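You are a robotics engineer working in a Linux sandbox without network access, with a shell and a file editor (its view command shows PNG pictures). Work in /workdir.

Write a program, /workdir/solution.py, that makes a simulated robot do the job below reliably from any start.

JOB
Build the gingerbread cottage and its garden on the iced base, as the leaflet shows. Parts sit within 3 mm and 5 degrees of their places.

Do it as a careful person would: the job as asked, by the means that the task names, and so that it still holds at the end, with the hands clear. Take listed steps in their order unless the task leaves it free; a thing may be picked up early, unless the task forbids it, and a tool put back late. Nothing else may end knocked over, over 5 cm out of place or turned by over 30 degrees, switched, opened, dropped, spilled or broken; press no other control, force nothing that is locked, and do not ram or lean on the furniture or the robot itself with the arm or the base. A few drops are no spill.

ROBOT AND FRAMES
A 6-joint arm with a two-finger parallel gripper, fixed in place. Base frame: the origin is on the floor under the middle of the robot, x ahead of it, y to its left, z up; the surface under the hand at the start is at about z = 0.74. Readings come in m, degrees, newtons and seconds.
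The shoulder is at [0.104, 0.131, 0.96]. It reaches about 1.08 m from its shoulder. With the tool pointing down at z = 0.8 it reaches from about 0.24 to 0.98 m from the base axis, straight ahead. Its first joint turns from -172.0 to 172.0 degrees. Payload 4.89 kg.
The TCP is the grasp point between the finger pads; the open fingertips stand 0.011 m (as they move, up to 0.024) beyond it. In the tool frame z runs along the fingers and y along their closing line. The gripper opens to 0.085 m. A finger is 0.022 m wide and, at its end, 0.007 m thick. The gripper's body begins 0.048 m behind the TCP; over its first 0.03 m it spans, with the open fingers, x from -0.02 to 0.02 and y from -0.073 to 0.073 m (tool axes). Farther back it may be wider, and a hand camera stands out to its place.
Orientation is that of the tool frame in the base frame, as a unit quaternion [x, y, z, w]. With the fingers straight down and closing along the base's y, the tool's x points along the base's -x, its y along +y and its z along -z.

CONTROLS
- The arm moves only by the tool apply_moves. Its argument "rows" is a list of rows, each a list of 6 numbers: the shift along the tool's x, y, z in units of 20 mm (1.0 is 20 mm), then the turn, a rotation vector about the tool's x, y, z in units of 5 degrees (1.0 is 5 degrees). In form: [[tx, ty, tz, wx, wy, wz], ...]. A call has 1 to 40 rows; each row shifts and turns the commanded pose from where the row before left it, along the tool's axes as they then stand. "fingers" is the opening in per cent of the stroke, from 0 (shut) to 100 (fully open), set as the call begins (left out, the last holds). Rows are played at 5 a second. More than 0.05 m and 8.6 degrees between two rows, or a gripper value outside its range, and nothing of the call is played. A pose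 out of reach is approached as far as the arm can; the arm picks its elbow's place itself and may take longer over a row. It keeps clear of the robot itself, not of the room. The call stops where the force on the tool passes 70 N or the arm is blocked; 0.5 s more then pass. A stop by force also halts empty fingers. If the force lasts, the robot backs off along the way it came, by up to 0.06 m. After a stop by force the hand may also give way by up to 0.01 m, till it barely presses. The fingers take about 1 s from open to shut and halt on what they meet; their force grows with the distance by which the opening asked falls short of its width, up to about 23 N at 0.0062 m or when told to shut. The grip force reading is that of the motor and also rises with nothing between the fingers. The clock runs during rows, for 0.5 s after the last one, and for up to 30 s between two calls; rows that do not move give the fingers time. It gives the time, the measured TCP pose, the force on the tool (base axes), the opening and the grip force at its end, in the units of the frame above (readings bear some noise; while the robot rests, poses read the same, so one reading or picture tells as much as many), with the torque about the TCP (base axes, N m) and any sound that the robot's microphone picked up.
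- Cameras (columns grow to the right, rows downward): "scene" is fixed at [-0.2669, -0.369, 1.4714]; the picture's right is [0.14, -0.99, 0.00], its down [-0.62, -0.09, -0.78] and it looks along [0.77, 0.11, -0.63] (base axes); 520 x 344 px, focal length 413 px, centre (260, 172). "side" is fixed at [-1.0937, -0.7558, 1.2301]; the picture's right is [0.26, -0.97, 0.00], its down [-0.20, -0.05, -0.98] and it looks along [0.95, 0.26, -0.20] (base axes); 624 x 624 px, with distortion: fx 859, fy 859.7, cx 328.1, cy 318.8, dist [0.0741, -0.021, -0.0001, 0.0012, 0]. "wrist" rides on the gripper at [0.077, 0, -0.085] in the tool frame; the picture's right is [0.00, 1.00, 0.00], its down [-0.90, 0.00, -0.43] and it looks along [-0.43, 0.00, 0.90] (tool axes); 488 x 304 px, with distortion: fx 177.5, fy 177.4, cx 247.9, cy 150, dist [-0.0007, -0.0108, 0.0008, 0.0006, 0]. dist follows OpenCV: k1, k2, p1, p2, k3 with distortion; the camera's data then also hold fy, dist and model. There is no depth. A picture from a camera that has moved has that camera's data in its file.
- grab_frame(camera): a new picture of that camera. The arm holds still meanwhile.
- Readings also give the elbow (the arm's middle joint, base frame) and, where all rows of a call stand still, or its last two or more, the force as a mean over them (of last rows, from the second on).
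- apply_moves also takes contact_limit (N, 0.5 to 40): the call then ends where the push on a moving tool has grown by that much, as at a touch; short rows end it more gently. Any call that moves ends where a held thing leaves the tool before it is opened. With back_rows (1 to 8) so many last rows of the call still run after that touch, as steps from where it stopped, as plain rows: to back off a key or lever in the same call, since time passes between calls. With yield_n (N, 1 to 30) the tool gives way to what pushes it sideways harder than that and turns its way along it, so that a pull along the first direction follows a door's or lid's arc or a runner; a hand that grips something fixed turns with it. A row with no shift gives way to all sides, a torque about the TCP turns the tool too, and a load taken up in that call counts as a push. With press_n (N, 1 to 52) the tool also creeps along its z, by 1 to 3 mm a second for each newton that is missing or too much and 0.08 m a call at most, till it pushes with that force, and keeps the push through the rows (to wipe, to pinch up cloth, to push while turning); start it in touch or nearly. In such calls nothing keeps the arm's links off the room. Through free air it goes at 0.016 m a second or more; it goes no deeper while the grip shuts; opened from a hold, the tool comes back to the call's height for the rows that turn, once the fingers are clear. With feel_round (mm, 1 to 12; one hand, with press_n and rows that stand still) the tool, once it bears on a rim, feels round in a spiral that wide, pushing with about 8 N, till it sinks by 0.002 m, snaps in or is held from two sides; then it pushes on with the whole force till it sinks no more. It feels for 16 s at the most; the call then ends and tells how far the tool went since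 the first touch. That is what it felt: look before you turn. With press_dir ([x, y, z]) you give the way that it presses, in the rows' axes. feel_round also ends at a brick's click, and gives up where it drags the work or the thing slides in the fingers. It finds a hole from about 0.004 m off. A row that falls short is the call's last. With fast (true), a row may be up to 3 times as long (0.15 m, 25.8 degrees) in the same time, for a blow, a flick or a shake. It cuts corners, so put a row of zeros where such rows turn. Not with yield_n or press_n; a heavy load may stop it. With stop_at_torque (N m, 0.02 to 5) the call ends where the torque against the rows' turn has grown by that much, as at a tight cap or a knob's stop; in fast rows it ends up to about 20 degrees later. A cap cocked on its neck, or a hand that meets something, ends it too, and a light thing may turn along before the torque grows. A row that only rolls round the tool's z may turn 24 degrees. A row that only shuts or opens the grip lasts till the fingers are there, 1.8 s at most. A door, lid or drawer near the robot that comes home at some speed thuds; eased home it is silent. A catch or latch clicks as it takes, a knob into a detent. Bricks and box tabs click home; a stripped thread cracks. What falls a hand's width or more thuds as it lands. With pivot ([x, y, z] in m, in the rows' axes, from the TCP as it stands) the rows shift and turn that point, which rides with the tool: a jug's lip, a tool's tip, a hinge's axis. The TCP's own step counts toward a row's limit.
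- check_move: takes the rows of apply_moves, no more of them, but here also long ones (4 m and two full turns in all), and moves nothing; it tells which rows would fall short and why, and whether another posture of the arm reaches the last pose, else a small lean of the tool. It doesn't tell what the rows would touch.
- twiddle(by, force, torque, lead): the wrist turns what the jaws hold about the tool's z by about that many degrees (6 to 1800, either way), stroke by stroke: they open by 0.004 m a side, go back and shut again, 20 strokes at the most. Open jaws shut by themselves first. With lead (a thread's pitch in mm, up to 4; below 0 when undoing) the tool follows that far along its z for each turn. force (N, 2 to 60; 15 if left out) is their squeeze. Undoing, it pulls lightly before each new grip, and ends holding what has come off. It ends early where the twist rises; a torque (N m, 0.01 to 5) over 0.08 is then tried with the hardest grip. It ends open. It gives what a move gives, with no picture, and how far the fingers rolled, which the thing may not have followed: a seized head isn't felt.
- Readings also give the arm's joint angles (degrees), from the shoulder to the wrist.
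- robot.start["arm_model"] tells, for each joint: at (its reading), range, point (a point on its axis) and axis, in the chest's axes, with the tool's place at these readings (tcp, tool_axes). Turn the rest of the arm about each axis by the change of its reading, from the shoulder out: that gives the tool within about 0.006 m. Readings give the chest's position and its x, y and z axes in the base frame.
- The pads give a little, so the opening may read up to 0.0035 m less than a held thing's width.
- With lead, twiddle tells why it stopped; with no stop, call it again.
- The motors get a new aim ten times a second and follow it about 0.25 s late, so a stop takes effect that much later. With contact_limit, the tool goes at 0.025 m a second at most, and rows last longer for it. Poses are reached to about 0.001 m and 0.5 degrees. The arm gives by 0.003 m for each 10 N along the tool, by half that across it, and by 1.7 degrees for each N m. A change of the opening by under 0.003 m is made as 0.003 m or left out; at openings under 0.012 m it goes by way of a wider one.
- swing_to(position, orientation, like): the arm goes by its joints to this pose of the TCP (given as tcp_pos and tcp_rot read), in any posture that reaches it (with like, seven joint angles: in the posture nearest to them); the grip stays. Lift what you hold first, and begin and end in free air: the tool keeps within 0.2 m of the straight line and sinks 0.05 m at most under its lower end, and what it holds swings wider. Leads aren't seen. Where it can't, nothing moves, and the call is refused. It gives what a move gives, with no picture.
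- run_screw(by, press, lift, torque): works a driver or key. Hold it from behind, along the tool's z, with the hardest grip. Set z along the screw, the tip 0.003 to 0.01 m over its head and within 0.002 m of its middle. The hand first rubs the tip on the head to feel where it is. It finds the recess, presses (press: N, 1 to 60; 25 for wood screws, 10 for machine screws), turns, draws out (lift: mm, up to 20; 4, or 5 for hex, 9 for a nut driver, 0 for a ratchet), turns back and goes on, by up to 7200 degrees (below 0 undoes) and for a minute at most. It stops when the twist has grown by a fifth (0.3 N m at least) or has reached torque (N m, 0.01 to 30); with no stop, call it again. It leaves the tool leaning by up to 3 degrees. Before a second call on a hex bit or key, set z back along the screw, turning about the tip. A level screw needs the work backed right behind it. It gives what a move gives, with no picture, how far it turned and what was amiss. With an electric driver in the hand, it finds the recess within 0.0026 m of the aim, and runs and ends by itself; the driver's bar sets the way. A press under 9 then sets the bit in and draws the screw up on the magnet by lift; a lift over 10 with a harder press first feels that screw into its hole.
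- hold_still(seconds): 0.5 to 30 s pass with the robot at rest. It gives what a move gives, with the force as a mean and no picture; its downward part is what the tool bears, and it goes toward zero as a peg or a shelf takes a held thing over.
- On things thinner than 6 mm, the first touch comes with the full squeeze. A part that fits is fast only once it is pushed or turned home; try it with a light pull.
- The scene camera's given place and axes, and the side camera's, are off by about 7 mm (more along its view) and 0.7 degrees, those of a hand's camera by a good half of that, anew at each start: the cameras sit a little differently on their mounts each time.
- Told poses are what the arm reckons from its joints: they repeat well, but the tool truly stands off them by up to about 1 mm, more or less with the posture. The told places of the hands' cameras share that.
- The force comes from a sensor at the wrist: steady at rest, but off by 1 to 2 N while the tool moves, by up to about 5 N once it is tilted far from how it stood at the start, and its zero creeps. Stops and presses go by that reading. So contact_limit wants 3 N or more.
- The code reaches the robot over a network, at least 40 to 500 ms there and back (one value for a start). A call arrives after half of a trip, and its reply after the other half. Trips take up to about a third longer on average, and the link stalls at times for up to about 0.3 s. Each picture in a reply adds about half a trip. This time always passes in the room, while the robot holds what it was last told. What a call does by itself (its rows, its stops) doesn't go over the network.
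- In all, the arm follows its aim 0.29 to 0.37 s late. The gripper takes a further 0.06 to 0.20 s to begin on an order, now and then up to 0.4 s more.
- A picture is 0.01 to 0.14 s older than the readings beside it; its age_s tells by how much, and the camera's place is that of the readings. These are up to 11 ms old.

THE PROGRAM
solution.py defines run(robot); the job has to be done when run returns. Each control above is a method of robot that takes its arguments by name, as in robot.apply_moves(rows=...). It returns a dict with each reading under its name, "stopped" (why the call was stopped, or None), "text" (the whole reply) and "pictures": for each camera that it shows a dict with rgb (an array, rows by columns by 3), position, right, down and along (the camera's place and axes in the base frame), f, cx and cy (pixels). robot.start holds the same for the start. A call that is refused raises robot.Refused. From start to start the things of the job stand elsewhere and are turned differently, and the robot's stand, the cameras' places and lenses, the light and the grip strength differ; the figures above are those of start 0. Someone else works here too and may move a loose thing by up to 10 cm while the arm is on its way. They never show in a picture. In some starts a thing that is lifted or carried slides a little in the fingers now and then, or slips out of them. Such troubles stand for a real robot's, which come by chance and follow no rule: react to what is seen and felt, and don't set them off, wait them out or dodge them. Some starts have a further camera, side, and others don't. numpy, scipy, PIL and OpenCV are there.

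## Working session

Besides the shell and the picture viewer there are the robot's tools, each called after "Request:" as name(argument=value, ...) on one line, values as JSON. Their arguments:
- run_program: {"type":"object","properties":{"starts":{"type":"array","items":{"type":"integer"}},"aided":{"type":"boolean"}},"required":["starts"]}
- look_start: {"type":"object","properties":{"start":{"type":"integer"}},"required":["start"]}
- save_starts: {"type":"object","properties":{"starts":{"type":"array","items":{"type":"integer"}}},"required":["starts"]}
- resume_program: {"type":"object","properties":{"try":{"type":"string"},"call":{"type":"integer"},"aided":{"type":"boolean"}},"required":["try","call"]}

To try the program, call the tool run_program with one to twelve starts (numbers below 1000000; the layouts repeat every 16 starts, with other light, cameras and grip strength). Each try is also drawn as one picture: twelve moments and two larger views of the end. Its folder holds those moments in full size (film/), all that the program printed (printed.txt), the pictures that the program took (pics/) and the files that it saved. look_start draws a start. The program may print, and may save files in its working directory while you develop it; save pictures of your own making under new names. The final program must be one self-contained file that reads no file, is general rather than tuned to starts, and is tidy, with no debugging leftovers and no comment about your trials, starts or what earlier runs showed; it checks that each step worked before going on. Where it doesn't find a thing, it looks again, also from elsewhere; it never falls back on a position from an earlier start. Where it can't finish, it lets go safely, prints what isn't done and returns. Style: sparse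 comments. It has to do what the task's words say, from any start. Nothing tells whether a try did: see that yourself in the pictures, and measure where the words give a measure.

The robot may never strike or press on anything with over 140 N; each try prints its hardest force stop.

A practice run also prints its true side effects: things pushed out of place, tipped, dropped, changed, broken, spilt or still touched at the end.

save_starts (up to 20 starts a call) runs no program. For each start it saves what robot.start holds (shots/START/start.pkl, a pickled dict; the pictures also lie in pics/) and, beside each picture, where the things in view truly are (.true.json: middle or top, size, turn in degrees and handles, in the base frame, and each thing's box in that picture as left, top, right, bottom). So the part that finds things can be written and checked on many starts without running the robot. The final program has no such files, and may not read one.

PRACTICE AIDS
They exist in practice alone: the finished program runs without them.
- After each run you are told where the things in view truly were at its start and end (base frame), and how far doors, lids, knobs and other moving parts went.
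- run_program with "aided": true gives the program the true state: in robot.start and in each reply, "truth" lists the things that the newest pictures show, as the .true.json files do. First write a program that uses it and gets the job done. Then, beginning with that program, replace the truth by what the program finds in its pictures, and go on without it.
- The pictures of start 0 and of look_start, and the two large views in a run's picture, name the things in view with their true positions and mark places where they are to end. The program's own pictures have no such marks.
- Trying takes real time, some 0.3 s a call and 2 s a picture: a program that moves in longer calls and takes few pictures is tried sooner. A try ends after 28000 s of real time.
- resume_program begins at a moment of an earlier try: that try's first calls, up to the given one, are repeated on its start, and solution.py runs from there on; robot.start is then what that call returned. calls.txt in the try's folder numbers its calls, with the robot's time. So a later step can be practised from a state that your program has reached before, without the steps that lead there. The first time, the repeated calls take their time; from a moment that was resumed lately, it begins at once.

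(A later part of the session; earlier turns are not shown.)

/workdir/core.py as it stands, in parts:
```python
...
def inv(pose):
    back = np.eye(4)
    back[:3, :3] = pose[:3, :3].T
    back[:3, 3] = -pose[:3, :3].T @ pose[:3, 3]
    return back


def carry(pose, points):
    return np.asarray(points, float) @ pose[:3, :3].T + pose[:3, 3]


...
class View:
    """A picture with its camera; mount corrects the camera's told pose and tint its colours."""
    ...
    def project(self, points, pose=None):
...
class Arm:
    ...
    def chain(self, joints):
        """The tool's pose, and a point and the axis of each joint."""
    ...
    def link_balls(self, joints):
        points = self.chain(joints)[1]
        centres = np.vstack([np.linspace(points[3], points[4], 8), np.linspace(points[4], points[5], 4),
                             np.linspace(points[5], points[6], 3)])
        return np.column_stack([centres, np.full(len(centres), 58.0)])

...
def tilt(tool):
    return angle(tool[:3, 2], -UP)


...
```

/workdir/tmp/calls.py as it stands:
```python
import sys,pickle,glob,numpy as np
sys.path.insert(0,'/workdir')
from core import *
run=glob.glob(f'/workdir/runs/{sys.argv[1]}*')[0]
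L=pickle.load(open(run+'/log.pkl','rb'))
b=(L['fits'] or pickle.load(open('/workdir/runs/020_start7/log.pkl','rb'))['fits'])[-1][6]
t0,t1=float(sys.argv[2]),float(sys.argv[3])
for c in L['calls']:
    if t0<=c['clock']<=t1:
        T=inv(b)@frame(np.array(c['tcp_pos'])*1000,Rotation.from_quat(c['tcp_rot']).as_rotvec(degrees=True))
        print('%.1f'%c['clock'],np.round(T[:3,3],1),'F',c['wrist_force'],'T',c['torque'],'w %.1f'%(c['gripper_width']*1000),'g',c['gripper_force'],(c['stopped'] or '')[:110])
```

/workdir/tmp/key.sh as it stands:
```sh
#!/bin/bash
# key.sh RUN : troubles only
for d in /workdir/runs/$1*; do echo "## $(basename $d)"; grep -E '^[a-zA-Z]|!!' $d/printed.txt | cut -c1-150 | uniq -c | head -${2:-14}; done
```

Request:
run_program(starts=[0,1,4,7], aided=true)

```text
start 0: the program ran to its end; ended at 686 s after 329 calls; force stops 0; side effects: none; picture: runs/030_start0/film.png
truly, at the start (base frame, m): gingerbread wall middle [0.668, -0.032, 0.783], turned -135.0 degrees; gingerbread wall middle [0.718, -0.081, 0.783], turned -135.0 degrees; door gable middle [0.767, -0.131, 0.809], turned -135.0 degrees; window gable middle [0.817, -0.18, 0.809], turned -135.0 degrees; gingerbread roof middle [0.293, -0.421, 0.763], turned -45.0 degrees; gingerbread roof middle [0.364, -0.491, 0.763], turned -45.0 degrees; striped candy stick middle [0.247, -0.537, 0.77], turned -135.0 degrees; notched tree biscuit middle [0.442, -0.548, 0.791], turned -135.0 degrees; pointed tree biscuit middle [0.371, -0.619, 0.802], turned -135.0 degrees; orange lollipop middle [0.761, -0.284, 0.754], turned 11.0 degrees; iced cottage base middle [0.527, -0.315, 0.759], turned -135.0 degrees; grey biscuit board middle [0.527, -0.315, 0.755],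 turned -135.0 degrees
truly, at the end (base frame, m): gingerbread wall middle [0.581, -0.268, 0.791], turned 135.0 degrees; gingerbread wall middle [0.522, -0.327, 0.791], turned 135.0 degrees; door gable middle [0.524, -0.27, 0.827], turned -135.0 degrees; window gable middle [0.581, -0.326, 0.827], turned -135.0 degrees; gingerbread roof middle [0.579, -0.272, 0.867], turned 45.0 degrees; gingerbread roof middle [0.526, -0.325, 0.867], turned -135.0 degrees; striped candy stick middle [0.551, -0.297, 0.892], turned -135.0 degrees; notched tree biscuit middle [0.447, -0.345, 0.799], turned -135.0 degrees; pointed tree biscuit middle [0.447, -0.345, 0.81], turned 135.0 degrees; orange lollipop middle [0.506, -0.41, 0.798], turned -138.0 degrees; iced cottage base middle [0.527, -0.315, 0.759], turned -135.0 degrees; grey biscuit board middle [0.527, -0.315, 0.755], turned -135.0 degrees; sauce pump jar middle [0.605, -0.392, 0.514], turned -135.0 degrees; cottage leaflet middle [0.945, -0.389, 0.873], turned -135.0 degrees
the fingers
  feel left 0.00 [-0.1 -0.5  0.3]  [-0.9  0.2  1.1] w 42.4 g 0.1
  feel left 0.00 [-0.2  0.1 -0.8]  [-1.  -0.1  2.1] w 42.4 g 0.1
== confirm left roof t=547 cpu 35 call 264
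  fit#61 ROOF v[67] 0.72 by [-0.5, 0.1, 0.1] [-0.0, -0.1, 0.0] at [-57.2, 6.9, 108.9] [68.8, 0.0, -166.3]
== confirm right roof t=555 cpu 36 call 266
  fit#62 ROOF v[68] 0.71 by [1.0, -0.5, -0.0] [0.0, 0.0, 0.0] at [-1.9, 6.5, 107.8] [0.0, 45.0, 0.0]
== confirm candy stick t=559 cpu 36 call 268
  fit#63 STICK v[69] 0.87 by [0.3, -0.1, -0.2] [0.1, 0.0, -0.2] at [-30.0, 5.3, 142.6] [0.2, 0.0, 0.1]
== hunt lollipop t=563 cpu 36 call 270
  fit#64 BALL v[76, 77] 0.34 by [-0.1, -0.5, -0.7] [0.0, 0.0, 0.0] at [-63.5, 39.9, 117.8] [0.0, 0.0, 134.8]
  fit#65 BALL v[80, 81] 1.00 by [0.1, -0.0, 0.1] [0.0, 0.0, 0.0] at [-179.4, -2.1, 15.0] [0.0, 0.0, 134.8]
  fit#66 LOLLIPOP v[80, 81] 0.81 by [-0.1, -0.0, -0.1] [-1.0, 0.7, 0.0] at [-179.3, -2.3, 15.0] [-58.3, 64.8, 68.4]
== fetch lollipop t=605 cpu 37 call 295
  grip Grip w 28.5 [-12.5, -1.2, 9.7] [5.8, 135.0, 9.9] tilt 36
  fit#67 BALL v[82] 1.00 by [-0.3, -0.4, -0.2] [0.0, 0.0, 0.0] at [-179.0, -2.5, 15.3] [-58.3, 64.8, 68.4]
  feel left 0.00 [-0.2  0.1  0.1]  [-0.7  0.1 -1.3] w 43.1 g 0.0
  grasped w 27.6 g 8.2 held [-1.9, -0.2, 15.8] [-5.8, -135.0, -10.2]
== put lollipop t=618 cpu 37 call 302
  feel left 9.51 [-7.2  0.8 -6.2] stop [-3.3  0.5  0.5] w 27.6 g 8.5
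  T v83 true-est [-0.9 -0.7 -1.6] tilt 1
  fit#68 BASE_TOP v[83] 0.90 by [0.4, -0.7, -0.2] [0.0, 0.0, -0.0] at [0.4, -0.7, -0.2] [0.0, 0.0, -0.0]
  feel left 3.84 [-2.9 -0.1 -2.6] stop [-3.9  1.3 -0.6] w 27.6 g 8.1
== confirm lollipop t=645 cpu 38 call 313
  fit#69 LOLLIPOP v[84, 85] 0.78 by [0.6, -0.3, 0.3] [0.5, 0.3, 0.0] at [82.6, 51.7, 74.3] [0.5, 0.3, 0.0]
== confirm left roof t=651 cpu 38 call 317
  fit#70 ROOF v[86] 0.75 by [0.8, -0.0, 0.0] [-0.1, 0.0, 0.2] at [-58.1, 7.0, 108.0] [68.8, 0.1, -166.1]
== confirm right roof t=667 cpu 39 call 319
  fit#71 ROOF v[87] 0.63 by [1.4, -0.4, -0.1] [0.0, 0.1, 0.3] at [-1.6, 6.6, 107.5] [0.1, 45.1, 0.2]
== confirm candy stick t=671 cpu 39 call 321
  fit#72 STICK v[88] 0.88 by [0.7, -0.4, -0.3] [-0.0, -0.0, 0.2] at [-29.3, 4.9, 142.3] [0.2, 0.0, 0.3]
== confirm lollipop t=675 cpu 39 call 323
  fit#73 LOLLIPOP v[89, 90] 0.80 by [0.8, -0.3, 1.1] [0.6, 0.3, 0.0] at [82.8, 51.7, 75.1] [0.6, 0.3, 0.0]
The cottage and its garden are built.





























































END t=686 cpu 39 views 91 not done: []

start 1: the program ran to its end; ended at 831 s after 402 calls; force stops 0; side effects: none; picture: runs/030_start1/film.png
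truly, at the start (base frame, m): gingerbread wall middle [0.597, -0.173, 0.783], turned -135.0 degrees; gingerbread wall middle [0.647, -0.223, 0.783], turned -135.0 degrees; door gable middle [0.696, -0.272, 0.809], turned -135.0 degrees; window gable middle [0.746, -0.322, 0.809], turned -135.0 degrees; gingerbread roof middle [0.188, -0.533, 0.763], turned -26.0 degrees; gingerbread roof middle [0.312, -0.649, 0.763], turned 127.0 degrees; striped candy stick middle [0.177, -0.679, 0.77], turned -135.0 degrees; notched tree biscuit middle [0.371, -0.69, 0.791], turned -135.0 degrees; pointed tree biscuit middle [0.3, -0.76, 0.802], turned -135.0 degrees; orange lollipop middle [0.6, -0.504, 0.76], turned -40.0 degrees; iced cottage base middle [0.456, -0.456, 0.759], turned -135.0 degrees; grey biscuit board middle [0.456, -0.456, 0.755], turned -135.0 degrees
truly, at the end (base frame, m): gingerbread wall middle [0.51, -0.409, 0.791], turned 135.0 degrees; gingerbread wall middle [0.451, -0.468, 0.791], turned 135.0 degrees; door gable middle [0.452, -0.41, 0.827], turned -135.0 degrees; window gable middle [0.509, -0.467, 0.827], turned -135.0 degrees; gingerbread roof middle [0.508, -0.413, 0.867], turned 45.0 degrees; gingerbread roof middle [0.454, -0.465, 0.867], turned 45.0 degrees; striped candy stick middle [0.481, -0.438, 0.892], turned -135.0 degrees; notched tree biscuit middle [0.376, -0.486, 0.799], turned -135.0 degrees; pointed tree biscuit middle [0.376, -0.487, 0.81], turned 135.0 degrees; orange lollipop middle [0.434, -0.552, 0.798], turned 119.0 degrees; iced cottage base middle [0.456, -0.456, 0.759], turned -135.0 degrees; grey biscuit board middle [0.456, -0.456, 0.755], turned -135.0 degrees
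, 0.1] [0.0, 0.0, -0.0] at [-0.6, 0.1, 0.1] [0.0, 0.0, -0.0]
  feel left 0.00 [ 0.2  0.5 -1. ]  [-0.2 -0.8 -0.8] w 15.1 g 0.0
== confirm lollipop t=696 cpu 37 call 342
  fit#69 LOLLIPOP v[96, 97] 0.93 by [-0.1, 0.1, 0.4] [-0.7, 0.3, -0.0] at [93.4, 59.0, 73.1] [-6.7, 10.3, 0.1]
== straighten lollipop t=706 cpu 37 call 346
  fit#70 BASE_TOP v[98] 0.94 by [-0.2, 0.4, -0.1] [0.0, 0.0, -0.0] at [-0.2, 0.4, -0.1] [0.0, 0.0, -0.0]
  feel left 0.00 [ 0.  -0.1 -0.9]  [-0.1 -0.8 -0.6] w 15.1 g 0.1
== confirm lollipop t=722 cpu 38 call 353
  fit#71 LOLLIPOP v[99, 100] 0.92 by [0.7, -0.5, 0.5] [-0.7, 1.0, 0.0] at [93.0, 63.0, 72.6] [-10.7, 10.0, -0.0]
== straighten lollipop t=727 cpu 38 call 357
  fit#72 BASE_TOP v[101] 0.97 by [-0.3, 0.4, -0.0] [0.0, 0.0, -0.0] at [-0.3, 0.4, -0.0] [0.0, 0.0, -0.0]
  feel left 0.00 [-0.   0.7 -0.5]  [-0.2 -0.3 -0.9] w 15.1 g 0.1
== confirm lollipop t=742 cpu 38 call 364
  fit#73 LOLLIPOP v[102, 103] 0.81 by [0.9, -0.8, 0.2] [1.0, 0.5, -0.0] at [79.5, 40.8, 73.2] [10.0, -2.5, 0.1]
== straighten lollipop t=749 cpu 38 call 368
  fit#74 BASE_TOP v[104] 0.99 by [-0.2, 0.6, -0.2] [0.0, 0.0, -0.0] at [-0.2, 0.6, -0.2] [0.0, 0.0, -0.0]
  feel left 0.00 [ 0.6  0.4 -0. ]  [ 0.1 -0.9  1.4] w 15.1 g 0.0
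== confirm lollipop t=764 cpu 38 call 375
  fit#75 LOLLIPOP v[105, 106] 0.95 by [-0.5, -1.0, 1.0] [2.3, -1.1, 0.0] at [72.3, 40.6, 73.3] [11.3, -9.1, 0.1]
== straighten lollipop t=769 cpu 39 call 379
  fit#76 BASE_TOP v[107] 0.95 by [-0.1, 0.3, -0.1] [0.0, 0.0, 0.0] at [-0.1, 0.3, -0.1] [0.0, 0.0, 0.0]
  feel left 0.00 [ 0.3 -0.1 -0.5]  [-0.3 -1.3 -1. ] w 15.1 g 0.1
== confirm lollipop t=789 cpu 39 call 386
  fit#77 LOLLIPOP v[108, 109] 0.91 by [1.1, -0.0, 0.9] [0.4, -0.3, 0.0] at [84.2, 52.0, 74.9] [0.4, 0.7, -0.0]
== confirm left roof t=797 cpu 39 call 390
  fit#78 ROOF v[110] 0.86 by [0.7, 0.2, 0.0] [-0.1, -0.0, -0.2] at [-58.0, 5.8, 108.1] [-68.8, -0.2, 166.2]
== confirm right roof t=813 cpu 39 call 392
  fit#79 ROOF v[111] 0.84 by [-0.2, 0.2, 0.1] [0.2, 0.0, -0.2] at [-1.3, 5.2, 107.4] [0.1, 45.0, -0.2]
== confirm candy stick t=817 cpu 40 call 394
  fit#80 STICK v[112] 0.85 by [0.3, -0.2, -0.2] [-0.1, -0.0, 0.2] at [-29.8, 3.4, 142.4] [0.0, -0.1, -0.6]
== confirm lollipop t=821 cpu 40 call 396
  fit#81 LOLLIPOP v[113, 114] 0.88 by [1.0, -0.0, 0.8] [0.9, -0.5, -0.0] at [84.2, 52.0, 74.7] [0.9, 0.5, -0.0]
The cottage and its garden are built.





























































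END t=831 cpu 40 views 115 not done: []

start 4: the program ran to its end; ended at 818 s after 379 calls; force stops 0; side effects: none; picture: runs/030_start4/film.png
truly, at the start (base frame, m): gingerbread wall middle [0.739, -0.032, 0.783], turned -135.0 degrees; gingerbread wall middle [0.788, -0.081, 0.783], turned -135.0 degrees; door gable middle [0.841, -0.134, 0.809], turned -135.0 degrees; window gable middle [0.887, -0.181, 0.809], turned -135.0 degrees; gingerbread roof middle [0.364, -0.421, 0.763], turned -45.0 degrees; gingerbread roof middle [0.435, -0.492, 0.763], turned -45.0 degrees; striped candy stick middle [0.318, -0.537, 0.77], turned -135.0 degrees; notched tree biscuit middle [0.513, -0.548, 0.791], turned -135.0 degrees; pointed tree biscuit middle [0.442, -0.619, 0.802], turned -135.0 degrees; orange lollipop middle [0.827, -0.078, 0.76], turned -46.0 degrees; iced cottage base middle [0.597, -0.315, 0.759], turned -135.0 degrees; grey biscuit board middle [0.597, -0.315, 0.755], turned -135.0 degrees
truly, at the end (base frame, m): gingerbread wall middle [0.652, -0.268, 0.791], turned 135.0 degrees; gingerbread wall middle [0.593, -0.327, 0.791], turned 135.0 degrees; door gable middle [0.595, -0.27, 0.827], turned -135.0 degrees; window gable middle [0.651, -0.327, 0.827], turned -135.0 degrees; gingerbread roof middle [0.65, -0.272, 0.867], turned 45.0 degrees; gingerbread roof middle [0.596, -0.325, 0.867], turned -135.0 degrees; striped candy stick middle [0.622, -0.298, 0.892], turned -135.0 degrees; notched tree biscuit middle [0.518, -0.345, 0.799], turned -135.0 degrees; pointed tree biscuit middle [0.518, -0.345, 0.81], turned 135.0 degrees; orange lollipop middle [0.578, -0.41, 0.798], turned 60.0 degrees; iced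 cottage base middle [0.597, -0.315, 0.759], turned -135.0 degrees; grey biscuit board middle [0.597, -0.315, 0.755], turned -135.0 degrees; cottage leaflet middle [0.949, -0.441, 0.873], turned -116.0 degrees
feel left 0.00 [ 0.2  0.1 -0.1]  [ 0.5 -0.2 -0.6] w 42.8 g 0.2
== confirm left roof t=692 cpu 43 call 324
  fit#79 ROOF v[88] 0.76 by [1.2, 0.2, -0.1] [-0.1, 0.1, -0.1] at [-58.3, 6.8, 107.7] [-69.0, -0.2, 166.2]
== confirm right roof t=698 cpu 43 call 326
  fit#80 ROOF v[89] 0.62 by [1.0, -0.2, 0.0] [0.1, 0.0, -0.1] at [-1.1, 6.8, 107.1] [0.1, 45.0, -0.2]
== confirm candy stick t=703 cpu 44 call 328
  fit#81 STICK v[90] 0.86 by [-0.0, -0.4, -0.2] [-0.0, -0.0, 0.1] at [-29.1, 4.7, 142.2] [0.0, -0.0, -0.0]
== confirm lollipop t=707 cpu 44 call 330
  fit#82 LOLLIPOP v[91, 92] 0.97 by [-0.2, 0.2, 0.6] [-1.4, 0.4, 0.0] at [93.3, 62.6, 72.8] [-10.4, 10.4, 0.1]
== straighten lollipop t=716 cpu 44 call 334
  fit#83 BASE_TOP v[93] 0.96 by [0.4, 0.0, -0.1] [0.0, 0.0, -0.0] at [0.4, 0.0, -0.1] [0.0, 0.0, -0.0]
  feel left 0.00 [-0.2 -0.4  0.4]  [0.4 0.1 0.3] w 16.0 g 0.1
== confirm lollipop t=732 cpu 44 call 341
  fit#84 LOLLIPOP v[94, 95] 0.95 by [0.5, -0.2, 0.3] [-0.3, 1.0, 0.0] at [92.9, 46.0, 73.2] [4.7, 10.0, 0.1]
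== straighten lollipop t=739 cpu 45 call 345
  fit#85 BASE_TOP v[96] 0.98 by [0.4, 0.1, 0.1] [0.0, 0.0, -0.0] at [0.4, 0.1, 0.1] [0.0, 0.0, -0.0]
  feel left 0.00 [-0.1 -0.6  0.1]  [-0.1  0.4 -0.1] w 16.0 g 0.0
== confirm lollipop t=752 cpu 45 call 352
  fit#86 LOLLIPOP v[97, 98] 0.93 by [-0.4, -0.4, 0.7] [0.6, 0.2, -0.0] at [93.1, 41.2, 72.9] [9.6, 10.2, -0.0]
== straighten lollipop t=760 cpu 45 call 356
  fit#87 BASE_TOP v[99] 0.94 by [-0.0, -0.1, -0.1] [0.0, 0.0, 0.0] at [-0.0, -0.1, -0.1] [0.0, 0.0, 0.0]
  feel left 0.00 [ 0.1 -0.8 -0.1]  [-0.1 -0.1  0.6] w 16.0 g 0.0
== confirm lollipop t=778 cpu 45 call 363
  fit#88 LOLLIPOP v[100, 101] 0.95 by [0.4, 0.1, 0.6] [0.1, 0.3, 0.0] at [81.3, 54.4, 74.5] [-1.9, -0.7, -0.0]
== confirm left roof t=783 cpu 45 call 367
  fit#89 ROOF v[102] 0.83 by [1.2, -0.3, -0.0] [-0.0, 0.0, -0.1] at [-58.3, 6.3, 107.7] [-68.9, -0.1, 166.2]
== confirm right roof t=799 cpu 46 call 369
  fit#90 ROOF v[103] 0.85 by [0.2, -0.4, 0.1] [0.2, 0.0, 0.0] at [-1.6, 6.6, 107.7] [0.2, 45.0, -0.0]
== confirm candy stick t=803 cpu 46 call 371
  fit#91 STICK v[104] 0.83 by [0.6, -0.2, -0.1] [0.1, 0.0, -0.2] at [-28.6, 4.6, 142.2] [0.2, -0.0, -0.2]
== confirm lollipop t=808 cpu 46 call 373
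  fit#92 LOLLIPOP v[105, 106] 0.95 by [0.1, 0.3, 0.6] [-0.3, 0.6, -0.0] at [80.9, 54.6, 74.6] [-2.3, -0.4, -0.0]
The cottage and its garden are built.





























































END t=818 cpu 46 views 107 not done: []

start 7: the program ran to its end; ended at 603 s after 287 calls; force stops 0; side effects: none; picture: runs/030_start7/film.png
truly, at the start (base frame, m): gingerbread wall middle [0.633, 0.003, 0.783], turned -135.0 degrees; gingerbread wall middle [0.682, -0.046, 0.783], turned -135.0 degrees; door gable middle [0.732, -0.096, 0.809], turned -135.0 degrees; window gable middle [0.781, -0.145, 0.809], turned -135.0 degrees; gingerbread roof middle [0.258, -0.385, 0.763], turned -45.0 degrees; gingerbread roof middle [0.329, -0.456, 0.763], turned -45.0 degrees; striped candy stick middle [0.212, -0.502, 0.77], turned -135.0 degrees; notched tree biscuit middle [0.406, -0.513, 0.791], turned -135.0 degrees; pointed tree biscuit middle [0.336, -0.583, 0.802], turned -135.0 degrees; orange lollipop middle [0.739, -0.249, 0.756], turned -112.0 degrees; iced cottage base middle [0.491, -0.279, 0.759], turned -135.0 degrees; grey biscuit board middle [0.491, -0.279, 0.755], turned -135.0 degrees; cottage leaflet middle [0.865, -0.396, 0.873], turned -147.0 degrees
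truly, at the end (base frame, m): gingerbread wall middle [0.546, -0.232, 0.791], turned 135.0 degrees; gingerbread wall middle [0.487, -0.291, 0.791], turned 135.0 degrees; door gable middle [0.489, -0.234, 0.827], turned -135.0 degrees; window gable middle [0.545, -0.29, 0.827], turned -135.0 degrees; gingerbread roof middle [0.544, -0.236, 0.867], turned 45.0 degrees; gingerbread roof middle [0.491, -0.289, 0.867], turned -135.0 degrees; striped candy stick middle [0.517, -0.261, 0.892], turned -135.0 degrees; notched tree biscuit middle [0.412, -0.31, 0.799], turned -135.0 degrees; pointed tree biscuit middle [0.412, -0.31, 0.81], turned 135.0 degrees; orange lollipop middle [0.469, -0.374, 0.798], turned 102.0 degrees; iced cottage base middle [0.491, -0.279, 0.759], turned -135.0 degrees; grey biscuit board middle [0.491, -0.279, 0.755], turned -135.0 degrees; cottage leaflet middle [0.865, -0.396, 0.873], turned -147.0 degrees
0, 0.0, 0.1] at [-0.5, 0.3, -0.1] [0.0, 0.0, 0.1]
  feel left 2.35 [-0.5  0.7 -2.3] stop [-0.7  0.3  0.4] w 7.2 g 2.3
== confirm pointed tree t=474 cpu 32 call 237
  fit#54 POINTED_TREE v[60] 0.67 by [-0.9, -0.4, -0.2] [-0.0, 0.3, 0.9] at [76.3, -34.1, 7.6] [0.2, 0.4, -88.8]
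== confirm lollipop t=477 cpu 32 call 239
== confirm lollipop t=477 cpu 32 call 239
  fit#55 BALL v[61, 62] 0.96 by [-0.2, 0.1, 0.4] [0.0, 0.0, 0.0] at [-180.5, 135.6, 15.2] [0.0, 0.0, 134.9]
  fit#56 LOLLIPOP v[61, 62] 0.81 by [-0.1, 0.0, 0.2] [1.6, -1.1, 0.0] at [-180.4, 135.5, 15.3] [35.2, 64.5, -48.6]
== fetch lollipop t=486 cpu 33 call 243
  grip Grip w 28.5 [-12.9, 1.6, 9.2] [8.0, 132.3, -3.5] tilt 24
  fit#57 BALL v[63] 0.81 by [0.4, 0.5, 0.2] [0.0, 0.0, 0.0] at [-179.8, 135.5, 15.0] [35.2, 64.5, -48.6]
  feel left 0.00 [ 0.  -0.   0.4]  [-0.8  0.6  1. ] w 42.9 g 0.1
  grasped w 28.5 g 8.3 held [-2.0, -0.1, 15.5] [-7.9, -132.2, 3.0]
== put lollipop t=503 cpu 33 call 250
  feel left 7.22 [-5.5 -0.5 -4.7] stop [-0.9 -0.5 -0.6] w 28.5 g 8.3
  T v64 true-est [-0.2 -0.3  1.3] tilt 1
  fit#58 BASE_TOP v[64] 0.93 by [0.2, -0.2, -0.2] [0.0, 0.0, 0.0] at [0.2, -0.2, -0.2] [0.0, 0.0, 0.0]
  feel left 3.81 [-2.8  0.3 -2.6] stop [-0.9 -0.9 -0.1] w 28.5 g 8.0
== confirm lollipop t=530 cpu 34 call 259
  fit#59 LOLLIPOP v[65, 66] 0.89 by [0.2, 0.8, 1.2] [-1.6, 0.2, -0.0] at [72.9, 59.8, 74.1] [-7.6, -7.8, -0.1]
== straighten lollipop t=537 cpu 34 call 263
  fit#60 BASE_TOP v[67] 0.88 by [0.3, -0.0, -0.1] [0.0, 0.0, 0.0] at [0.3, -0.0, -0.1] [0.0, 0.0, 0.0]
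  feel left 0.00 [ 0.8 -0.5  0.5]  [-0.8  0.1  1. ] w 15.3 g 0.1
== confirm lollipop t=560 cpu 35 call 271
  fit#61 LOLLIPOP v[68, 69] 0.92 by [0.5, -0.6, 0.6] [-0.1, -0.6, -0.0] at [82.5, 51.4, 74.6] [-0.1, -0.6, -0.0]
== confirm left roof t=569 cpu 35 call 275
  fit#62 ROOF v[70] 0.85 by [-0.2, 0.0, 0.1] [-0.2, -0.0, 0.1] at [-58.8, 7.0, 107.4] [68.8, 0.2, -166.1]
== confirm right roof t=585 cpu 35 call 277
  fit#63 ROOF v[71] 0.85 by [0.6, 0.2, -0.1] [-0.0, 0.1, 0.2] at [-2.2, 6.2, 108.0] [0.1, 45.1, 0.2]
== confirm candy stick t=589 cpu 35 call 279
  fit#64 STICK v[72] 0.83 by [0.1, 0.2, -0.2] [-0.0, -0.0, 0.1] at [-31.1, 4.8, 143.0] [0.2, -0.0, -0.0]
== confirm lollipop t=593 cpu 36 call 281
  fit#65 LOLLIPOP v[73, 74] 0.98 by [0.6, 0.3, 0.7] [-1.1, -0.5, 0.0] at [82.6, 51.1, 74.7] [-0.1, -0.5, -0.0]
The cottage and its garden are built.





























































END t=603 cpu 36 views 75 not done: []
```

```bash
cd /workdir; sed -i "s/print('\\\\n' \* 60)/print(' ' * 2600)/" src/dbg.py; grep -n "2600" src/dbg.py; bash tmp/key.sh 030 16; sed -n '/== hunt left roof/,/== confirm right wall/p' runs/030_start0/printed.txt | cut -c1-170 | head -40
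```

```text
81:        print(' ' * 2600)
## 030_start0
      1   !! t=534.6 ['the forearm leant on something, up to 6 N']
      1   !! t=540.2 ['heard: thud', 'stopped in row 6: the held thing left the tool; the commanded pose is now the measured one']
      1 lollipop: it slipped out of the fingers
      1 The cottage and its garden are built.
      1 END t=686 cpu 39 views 91 not done: []
## 030_start1
      1 The cottage and its garden are built.
      1 END t=831 cpu 40 views 115 not done: []
## 030_start4
      2 lollipop: the hand has no room to take it
      1 lollipop: the fingers met something
      1 lollipop: no way is free
      1 The cottage and its garden are built.
      1 END t=818 cpu 46 views 107 not done: []
## 030_start7
      1 The cottage and its garden are built.
      1 END t=603 cpu 36 views 75 not done: []
== hunt left roof t=29 cpu 7 call 14
  fit#7 ROOF v[12, 13] 0.94 by [0.6, -0.8, 1.1] [0.0, 1.2, -0.8] at [240.0, -91.7, 0.3] [1.0, 1.0, -90.0]
== hunt right roof t=42 cpu 12 call 23
  fit#8 ROOF v[16, 17] 0.94 by [0.1, 0.9, -1.0] [0.2, 1.2, -0.9] at [240.2, 8.6, 0.6] [1.1, 0.8, -90.1]
== hunt lollipop t=58 cpu 16 call 31
  fit#9 BALL v[20, 21] 0.90 by [-0.4, -0.2, -0.4] [0.0, 0.0, 0.0] at [-175.0, 166.7, 4.8] [0.0, 0.0, 134.8]
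  fit#10 LOLLIPOP v[20, 21] 0.76 by [0.1, 0.1, 0.1] [-0.6, -2.8, 0.0] at [-175.1, 166.8, 4.7] [-48.4, 81.5, 47.4]
== confirm right wall t=76 cpu 17 call 39
```

View /workdir/runs/030_start0/film.png

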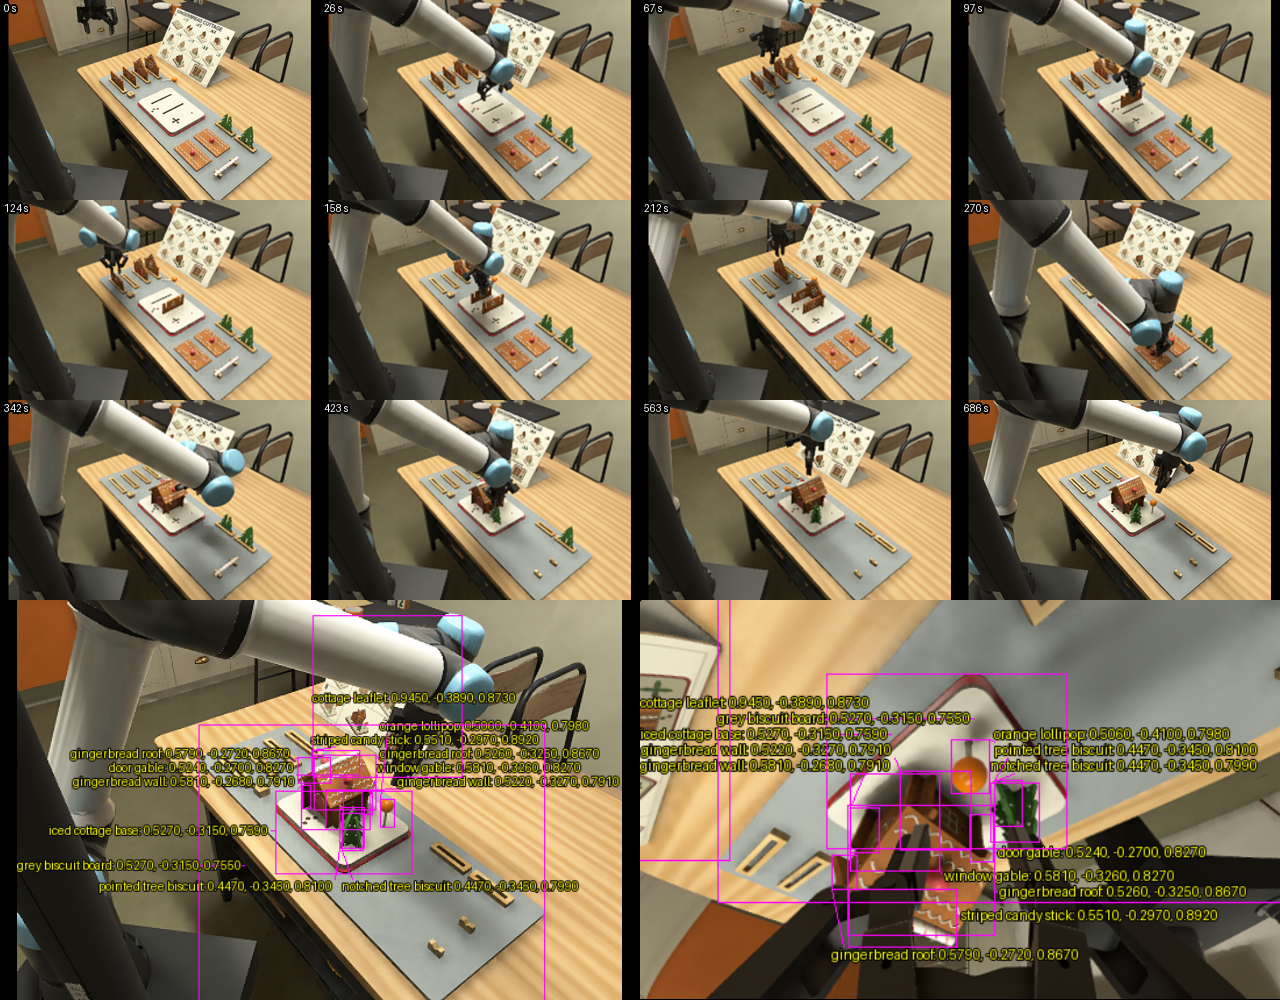

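```bash
cd /workdir; sed -n '/== confirm pointed tree t=4[89]/,/slipped/p' runs/030_start0/printed.txt | cut -c1-170 | tail -22; python3 tmp/calls.py 030_start0 505 548; echo; grep -n "lollipop" runs/030_start4/printed.txt | head -40; cat tmp/fore.py | head -30
```

```text
507.0 [-175.6   95.4   54.9] F [-0.7, -0.2, 0.8] T [0.06, -0.07, 0.03] w 28.3 g 7.7 
508.4 [-175.6   95.    45.4] F [-1.0, -0.3, 0.6] T [0.05, -0.11, 0.04] w 28.3 g 7.9 
510.4 [-175.7   95.5   30.6] F [0.1, -0.8, 1.6] T [0.09, 0.0, 0.04] w 28.3 g 8.0 stopped in row 6: the force on the tool changed by as much as was asked; the commanded pose now lies on the ro
512.0 [-175.7   95.5   30.6] F [-0.3, -0.7, 1.3] T [0.12, 0.0, 0.05] w 42.4 g 0.1 
514.3 [-167.9   88.3   78.2] F [-0.3, -0.9, 0.9] T [0.14, 0.0, 0.03] w 42.4 g 0.1 
521.7 [-190.9   83.5   88.2] F [0.3, -0.6, 0.0] T [0.11, 0.04, -0.02] w 42.4 g 0.1 
525.2 [-165.3   83.7   87.7] F [0.6, -0.1, 0.3] T [0.01, 0.1, -0.01] w 42.4 g 0.1 
531.2 [-173.    80.9   67.2] F [-0.6, 0.6, 1.7] T [0.0, 0.0, 0.03] w 42.4 g 0.0 
532.5 [-174.2   82.6   61.2] F [-0.6, 0.5, 2.2] T [0.03, 0.03, 0.04] w 42.4 g 0.0 
534.6 [-177.4   96.1   30.1] F [-1.4, 0.0, 1.8] T [0.06, -0.12, 0.08] w 42.4 g 0.1 
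536.2 [-177.3   96.    30.1] F [-1.9, 0.0, 2.3] T [0.08, -0.15, 0.09] w 27.9 g 9.0 
537.9 [-177.3   95.7   60.2] F [-0.9, -0.1, 1.6] T [0.08, -0.04, 0.05] w 27.9 g 9.0 
540.2 [-177.3   95.6  135.8] F [-0.4, 0.1, 1.2] T [0.03, -0.01, 0.04] w 25.6 g 0.0 stopped in row 6: the held thing left the tool; the commanded pose is now the measured one
541.8 [-177.4   95.5  135.8] F [-0.5, -0.1, 1.2] T [0.06, -0.04, 0.04] w 42.4 g 0.0 
543.9 [-174.7   83.9  163. ] F [-0.9, 0.2, 1.1] T [0.03, -0.08, 0.05] w 42.4 g 0.1 
546.9 [-174.    83.4  213.9] F [-1.0, -0.1, 2.1] T [0.08, -0.04, 0.07] w 42.4 g 0.1 

13:== hunt lollipop t=60 cpu 16 call 31
162:== confirm lollipop t=483 cpu 32 call 230
163:== confirm lollipop t=483 cpu 32 call 230
166:== fetch lollipop t=493 cpu 33 call 234
167:lollipop: the hand has no room to take it
176:== confirm lollipop t=513 cpu 35 call 242
177:== confirm lollipop t=513 cpu 35 call 242
180:== fetch lollipop t=521 cpu 35 call 246
181:lollipop: the hand has no room to take it
190:== confirm lollipop t=540 cpu 37 call 254
191:== confirm lollipop t=540 cpu 37 call 254
194:== fetch lollipop t=548 cpu 38 call 258
198:lollipop: the fingers met something
207:== confirm lollipop t=579 cpu 39 call 271
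208:== confirm lollipop t=579 cpu 39 call 271
211:== fetch lollipop t=587 cpu 40 call 275
216:== put lollipop t=600 cpu 41 call 281
217:== put_aside lollipop t=600 cpu 41 call 281
220:== confirm lollipop t=612 cpu 41 call 286
221:== confirm lollipop t=612 cpu 41 call 286
224:== fetch lollipop t=619 cpu 41 call 290
229:== put lollipop t=634 cpu 42 call 297
236:== confirm lollipop t=676 cpu 42 call 316
238:== straighten lollipop t=683 cpu 43 call 320
239:lollipop: no way is free
248:== confirm lollipop t=707 cpu 44 call 330
250:== straighten lollipop t=716 cpu 44 call 334
253:== confirm lollipop t=732 cpu 44 call 341
255:== straighten lollipop t=739 cpu 45 call 345
258:== confirm lollipop t=752 cpu 45 call 352
260:== straighten lollipop t=760 cpu 45 call 356
263:== confirm lollipop t=778 cpu 45 call 363
271:== confirm lollipop t=808 cpu 46 call 373
import sys; sys.path.insert(0,'/workdir')
from core import *
import pickle
L=pickle.load(open('runs/009_start7/log.pkl','rb'))
st=pickle.load(open('shots/7/start.pkl','rb'))
class R: start=st
arm=Arm(R)
board=L['fits'][-1][6]
for i,c in enumerate(L['calls']):
    if 'leant' in c['text']:
        for k in (i-2,i-1,i,i+1):
            j=np.array(L['calls'][k]['joint angles'],float)
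            p,pts,ax=arm.chain(j)
            print(k,L['calls'][k]['clock'],j, 'tcp',np.round(carry(inv(board),p[:3,3])))
            print(np.round(carry(inv(board),pts)).tolist())
print(np.round(arm.points), np.round(arm.axes,2), arm.limits, arm.zero)
```

```bash
cd /workdir; cat > tmp/fore2.py <<'EOF'
import sys; sys.path.insert(0,'/workdir')
from core import *
import pickle,glob
for run in sorted(glob.glob('runs/0*')):
    try: L=pickle.load(open(run+'/log.pkl','rb'))
    except Exception: continue
    if len(sys.argv)>1 and not any(a in run for a in sys.argv[1:]): continue
    n=run.split('start')[1]
    if not any('leant' in c['text'] for c in L['calls']): continue
    st=pickle.load(open('shots/%d/start.pkl'%(int(n)%16),'rb'))
    class R: start=st
    arm=Arm(R)
    board=L['fits'][-1][6]
    for i,c in enumerate(L['calls']):
        if 'leant' in c['text']:
            print(run,[l for l in c['text'].split('\n') if 'leant' in l])
            for k in (i-1,i,i+1):
                j=np.array(L['calls'][k]['joint angles'],float)
                p,pts,ax=arm.chain(j)
                print(' ',k,L['calls'][k]['clock'],j, 'tcp',np.round(carry(inv(board),p[:3,3])), 'tilt %.0f'%tilt(p))
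                print('   ',np.round(carry(inv(board),pts[3:])).astype(int).tolist())
print(np.round(arm.points), np.round(arm.axes,2), arm.limits, arm.zero)
EOF
python3 tmp/fore2.py 030 009; sed -n '162,250p' runs/030_start4/printed.txt | grep -v "ROOF\|STICK\|confirm" | cut -c1-150
```

```text
runs/009_start7 ['the forearm leant on something, up to 7 N']
  157 375.1 [-37.3  38.1   0.  112.8 180.2  76.  156.5] tcp [-170.  120.   47.] tilt 32
    [[66, -245, 545], [41, -56, 203], [-85, -72, 203], [-127, 58, 167]]
  158 376.8 [-36.8  41.3   0.  110.7 181.4  76.3 157. ] tcp [-176.  130.   28.] tilt 32
    [[61, -227, 530], [35, -45, 184], [-91, -62, 184], [-133, 68, 148]]
  159 378.4 [-36.8  41.2   0.  110.5 180.9  76.4 157. ] tcp [-176.  131.   29.] tilt 32
    [[61, -227, 530], [35, -43, 185], [-91, -61, 185], [-133, 69, 149]]
runs/030_start0 ['the forearm leant on something, up to 6 N']
  193 532.5 [ -32.6   36.5    0.   105.6  165.9   88.8 -167.3] tcp [-175.   83.   62.] tilt 24
    [[45, -309, 552], [-6, -74, 243], [-130, -101, 243], [-160, 28, 192]]
  194 534.6 [ -32.6   41.1    0.   103.3  168.2   88.8 -167.2] tcp [-178.   97.   31.] tilt 24
    [[40, -283, 531], [-9, -60, 212], [-133, -87, 212], [-163, 41, 161]]
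  195 536.2 [ -32.6   41.1    0.   103.4  168.3   88.8 -167.2] tcp [-177.   96.   30.] tilt 24
    [[40, -283, 531], [-8, -61, 212], [-133, -88, 212], [-162, 41, 160]]
[[  60.    0.  960.]
 [ 104.  131.  960.]
 [ 104.  131.  960.]
 [  57.    9. 1385.]
 [ 424. -116. 1330.]
 [ 465.    5. 1330.]
 [ 560.  -27. 1230.]] [[ 0.    0.    1.  ]
 [ 0.32  0.95  0.  ]
 [ 0.    0.    0.  ]
 [ 0.32  0.95  0.  ]
 [-0.32 -0.95  0.  ]
 [-0.95  0.32 -0.  ]
 [ 0.   -0.   -1.  ]] [[-170.  170.]
 [ -95.  112.]
 [   0.    0.]
 [   2.  164.]
 [ -66.  273.]
 [-170.  170.]
 [-175.  175.]] [-18.67  -0.78   0.    98.9   98.24  90.05 -18.61]
  fit#55 BALL v[63, 64] 0.76 by [-0.1, -0.1, -0.4] [0.0, 0.0, 0.0] at [-354.6, -2.7, 15.5] [0.0, 0.0, 135.0]
  fit#56 LOLLIPOP v[63, 64] 0.73 by [-0.2, 0.0, -0.0] [1.5, 1.7, 0.0] at [-354.6, -2.7, 15.6] [-106.9, 2.9, 142.7]
== fetch lollipop t=493 cpu 33 call 234
lollipop: the hand has no room to take it
  feel left 0.00 [-0.1 -0.8 -0. ]  [-0.3 -0.1 -0.6] w 22.0 g 0.1
  feel left 0.00 [-0.5 -0.4  0.8]  [-0.2 -0.2 -0.8] w 22.0 g 0.0
  fit#60 BALL v[68, 69] 0.79 by [-0.1, -0.4, 0.2] [0.0, 0.0, 0.0] at [-354.6, -2.5, 15.3] [0.0, 0.0, 135.0]
  fit#61 LOLLIPOP v[68, 69] 0.68 by [-0.0, -0.2, 0.0] [0.8, -1.0, -0.0] at [-354.6, -2.3, 15.4] [-103.8, 2.0, 145.4]
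== fetch lollipop t=521 cpu 35 call 246
lollipop: the hand has no room to take it
  feel left 0.00 [ 0.5 -0.2  0.1]  [ 0.1  0.2 -0.9] w 22.0 g 0.2
  feel left 0.00 [0.2 0.1 1.1]  [ 0.   0.6 -0.7] w 22.0 g 0.1
  fit#65 BALL v[73, 74] 0.71 by [0.5, -1.0, -1.5] [0.0, 0.0, 0.0] at [-355.2, -3.3, 15.6] [0.0, 0.0, 135.0]
  fit#66 LOLLIPOP v[73, 74] 0.52 by [0.3, 0.1, 0.2] [-0.2, 0.0, -0.0] at [-355.4, -3.5, 15.4] [102.7, 1.2, -146.6]
== fetch lollipop t=548 cpu 38 call 258
  grip Grip w 28.5 [-14.2, -3.8, 6.0] [-49.9, 107.9, -18.4] tilt 12
  fit#67 BALL v[75] 0.46 by [0.3, -0.6, -0.0] [0.0, 0.0, 0.0] at [-355.5, -2.9, 15.1] [102.7, 1.2, -146.6]
  feel left 7.21 [-0.4  0.1 -7.2] stop [-1.4  1.7 -0.2] w 42.8 g 0.1
lollipop: the fingers met something
  feel left 0.00 [-0.3 -0.3 -0.7]  [ 0.4 -0.3 -0.3] w 42.8 g 0.0
  feel left 0.00 [-0.2 -0.5  0. ]  [ 0.3  0.5 -0.8] w 42.8 g 0.2
  fit#71 BALL v[79, 80] 0.77 by [-0.2, -0.4, -0.1] [0.0, 0.0, 0.0] at [-354.8, -2.1, 15.6] [0.0, 0.0, 135.0]
  fit#72 LOLLIPOP v[79, 80] 0.62 by [-0.1, 0.1, 0.1] [0.6, 0.7, 0.0] at [-354.8, -2.2, 15.7] [89.0, 3.1, -151.8]
== fetch lollipop t=587 cpu 40 call 275
  grip Grip w 28.5 [-11.7, -1.1, 10.7] [140.2, 58.8, 74.8] tilt 12
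  fit#73 BALL v[81] 0.58 by [0.1, -0.0, 0.0] [0.0, 0.0, 0.0] at [-354.9, -2.2, 15.6] [89.0, 3.1, -151.8]
  feel left 0.00 [-0.2  0.  -0.6]  [0.7 0.3 0.3] w 42.8 g 0.0
  grasped w 28.4 g 11.3 held [-1.9, 0.1, 17.4] [-139.9, -59.3, -74.7]
== put lollipop t=600 cpu 41 call 281
== put_aside lollipop t=600 cpu 41 call 281
  rest at [-180.0, -21.6, 32.9] [45.2, 48.4, -76.6]
  feel left 0.00 [-0.2 -0.5 -0.3]  [0.4 0.4 0.2] w 28.4 g 10.4
  fit#74 BALL v[82, 83] 0.95 by [-0.0, -0.4, -0.9] [0.0, 0.0, 0.0] at [-201.7, -12.3, 14.4] [0.0, 0.0, 135.0]
  fit#75 LOLLIPOP v[82, 83] 0.92 by [0.0, 0.0, -0.0] [1.1, -0.2, 0.0] at [-201.6, -12.3, 14.4] [74.0, 55.6, -85.2]
== fetch lollipop t=619 cpu 41 call 290
  grip Grip w 28.5 [-12.7, 0.2, 9.5] [-0.5, 134.2, -1.2] tilt 36
  fit#76 BALL v[84] 1.00 by [0.2, 0.5, 0.1] [0.0, 0.0, 0.0] at [-201.2, -12.6, 14.2] [74.0, 55.6, -85.2]
  feel left 0.00 [-0.   0.4  0.1]  [-0.9  1.2  0. ] w 41.9 g 0.0
  grasped w 27.5 g 6.9 held [-2.1, -0.4, 15.7] [0.7, -134.0, 1.2]
== put lollipop t=634 cpu 42 call 297
  feel left 7.08 [-5.4 -0.3 -4.6] stop [ 0.4 -0.6 -0.6] w 27.5 g 10.0
  T v85 true-est [-0.4 -0.5  2.2] tilt 3
  fit#77 BASE_TOP v[85] 0.99 by [0.0, -0.1, -0.1] [0.0, 0.0, 0.0] at [0.0, -0.1, -0.1] [0.0, 0.0, 0.0]
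  feel left 12.75 [-8.4 -0.3 -9.6] stop [ 0.7 -0.2  0.5] w 27.5 g 9.3
  feel left 12.35 [-8.3 -0.4 -9.1] stop [0.5 0.1 0.2] w 27.5 g 9.7
  feel left 3.05 [-1.8  0.2 -2.4] stop [ 0.7 -0.2 -0.5] w 27.5 g 9.6
  fit#78 LOLLIPOP v[86, 87] 0.92 by [0.8, -0.2, 1.0] [-1.1, 1.0, 0.0] at [93.3, 50.7, 74.0] [-0.1, 10.0, 0.1]
== straighten lollipop t=683 cpu 43 call 320
lollipop: no way is free
  feel left 0.00 [-0.2  0.2  0.1]  [ 0.3  0.1 -0.8] w 42.8 g 0.0
  feel left 0.00 [ 0.2  0.1 -0.1]  [ 0.5 -0.2 -0.6] w 42.8 g 0.2
  fit#82 LOLLIPOP v[91, 92] 0.97 by [-0.2, 0.2, 0.6] [-1.4, 0.4, 0.0] at [93.3, 62.6, 72.8] [-10.4, 10.4, 0.1]
== straighten lollipop t=716 cpu 44 call 334
```

```bash
cd /workdir; cat > tmp/armov.py <<'EOF'
import sys; sys.path.insert(0,'/workdir')
from core import *
import pickle
st=pickle.load(open('shots/0/start.pkl','rb'))
class R: start=st
arm=Arm(R)
v=View(st['pictures']['side']); S=3
im=cv2.resize(v.rgb[:,:,::-1].astype('u1'),None,fx=S,fy=S,interpolation=cv2.INTER_CUBIC)
for b in arm.link_balls(arm.joints):
    p=v.project(b[:3]); d=carry(inv(v.pose),b[:3])[2]
    cv2.circle(im,tuple(((p+.5)*S).astype(int)),int(b[3]*v.focal[0]/d*S),(0,255,0),1)
for q in arm.chain(arm.joints)[1]:
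    cv2.circle(im,tuple(((v.project(q)+.5)*S).astype(int)),4,(0,0,255),-1)
c=(v.project(arm.chain(arm.joints)[1][4])*S).astype(int); print(c)
cv2.imwrite('tmp/a.png',im[max(0,c[1]-250):c[1]+500,max(0,c[0]-600):c[0]+300])
EOF
python3 tmp/armov.py; ls runs/030_start0/film
```

```text
[617 252]
00_0s.png
01_26s.png
02_67s.png
03_97s.png
04_124s.png
05_158s.png
06_212s.png
07_270s.png
08_342s.png
09_423s.png
10_563s.png
11_686s.png
```

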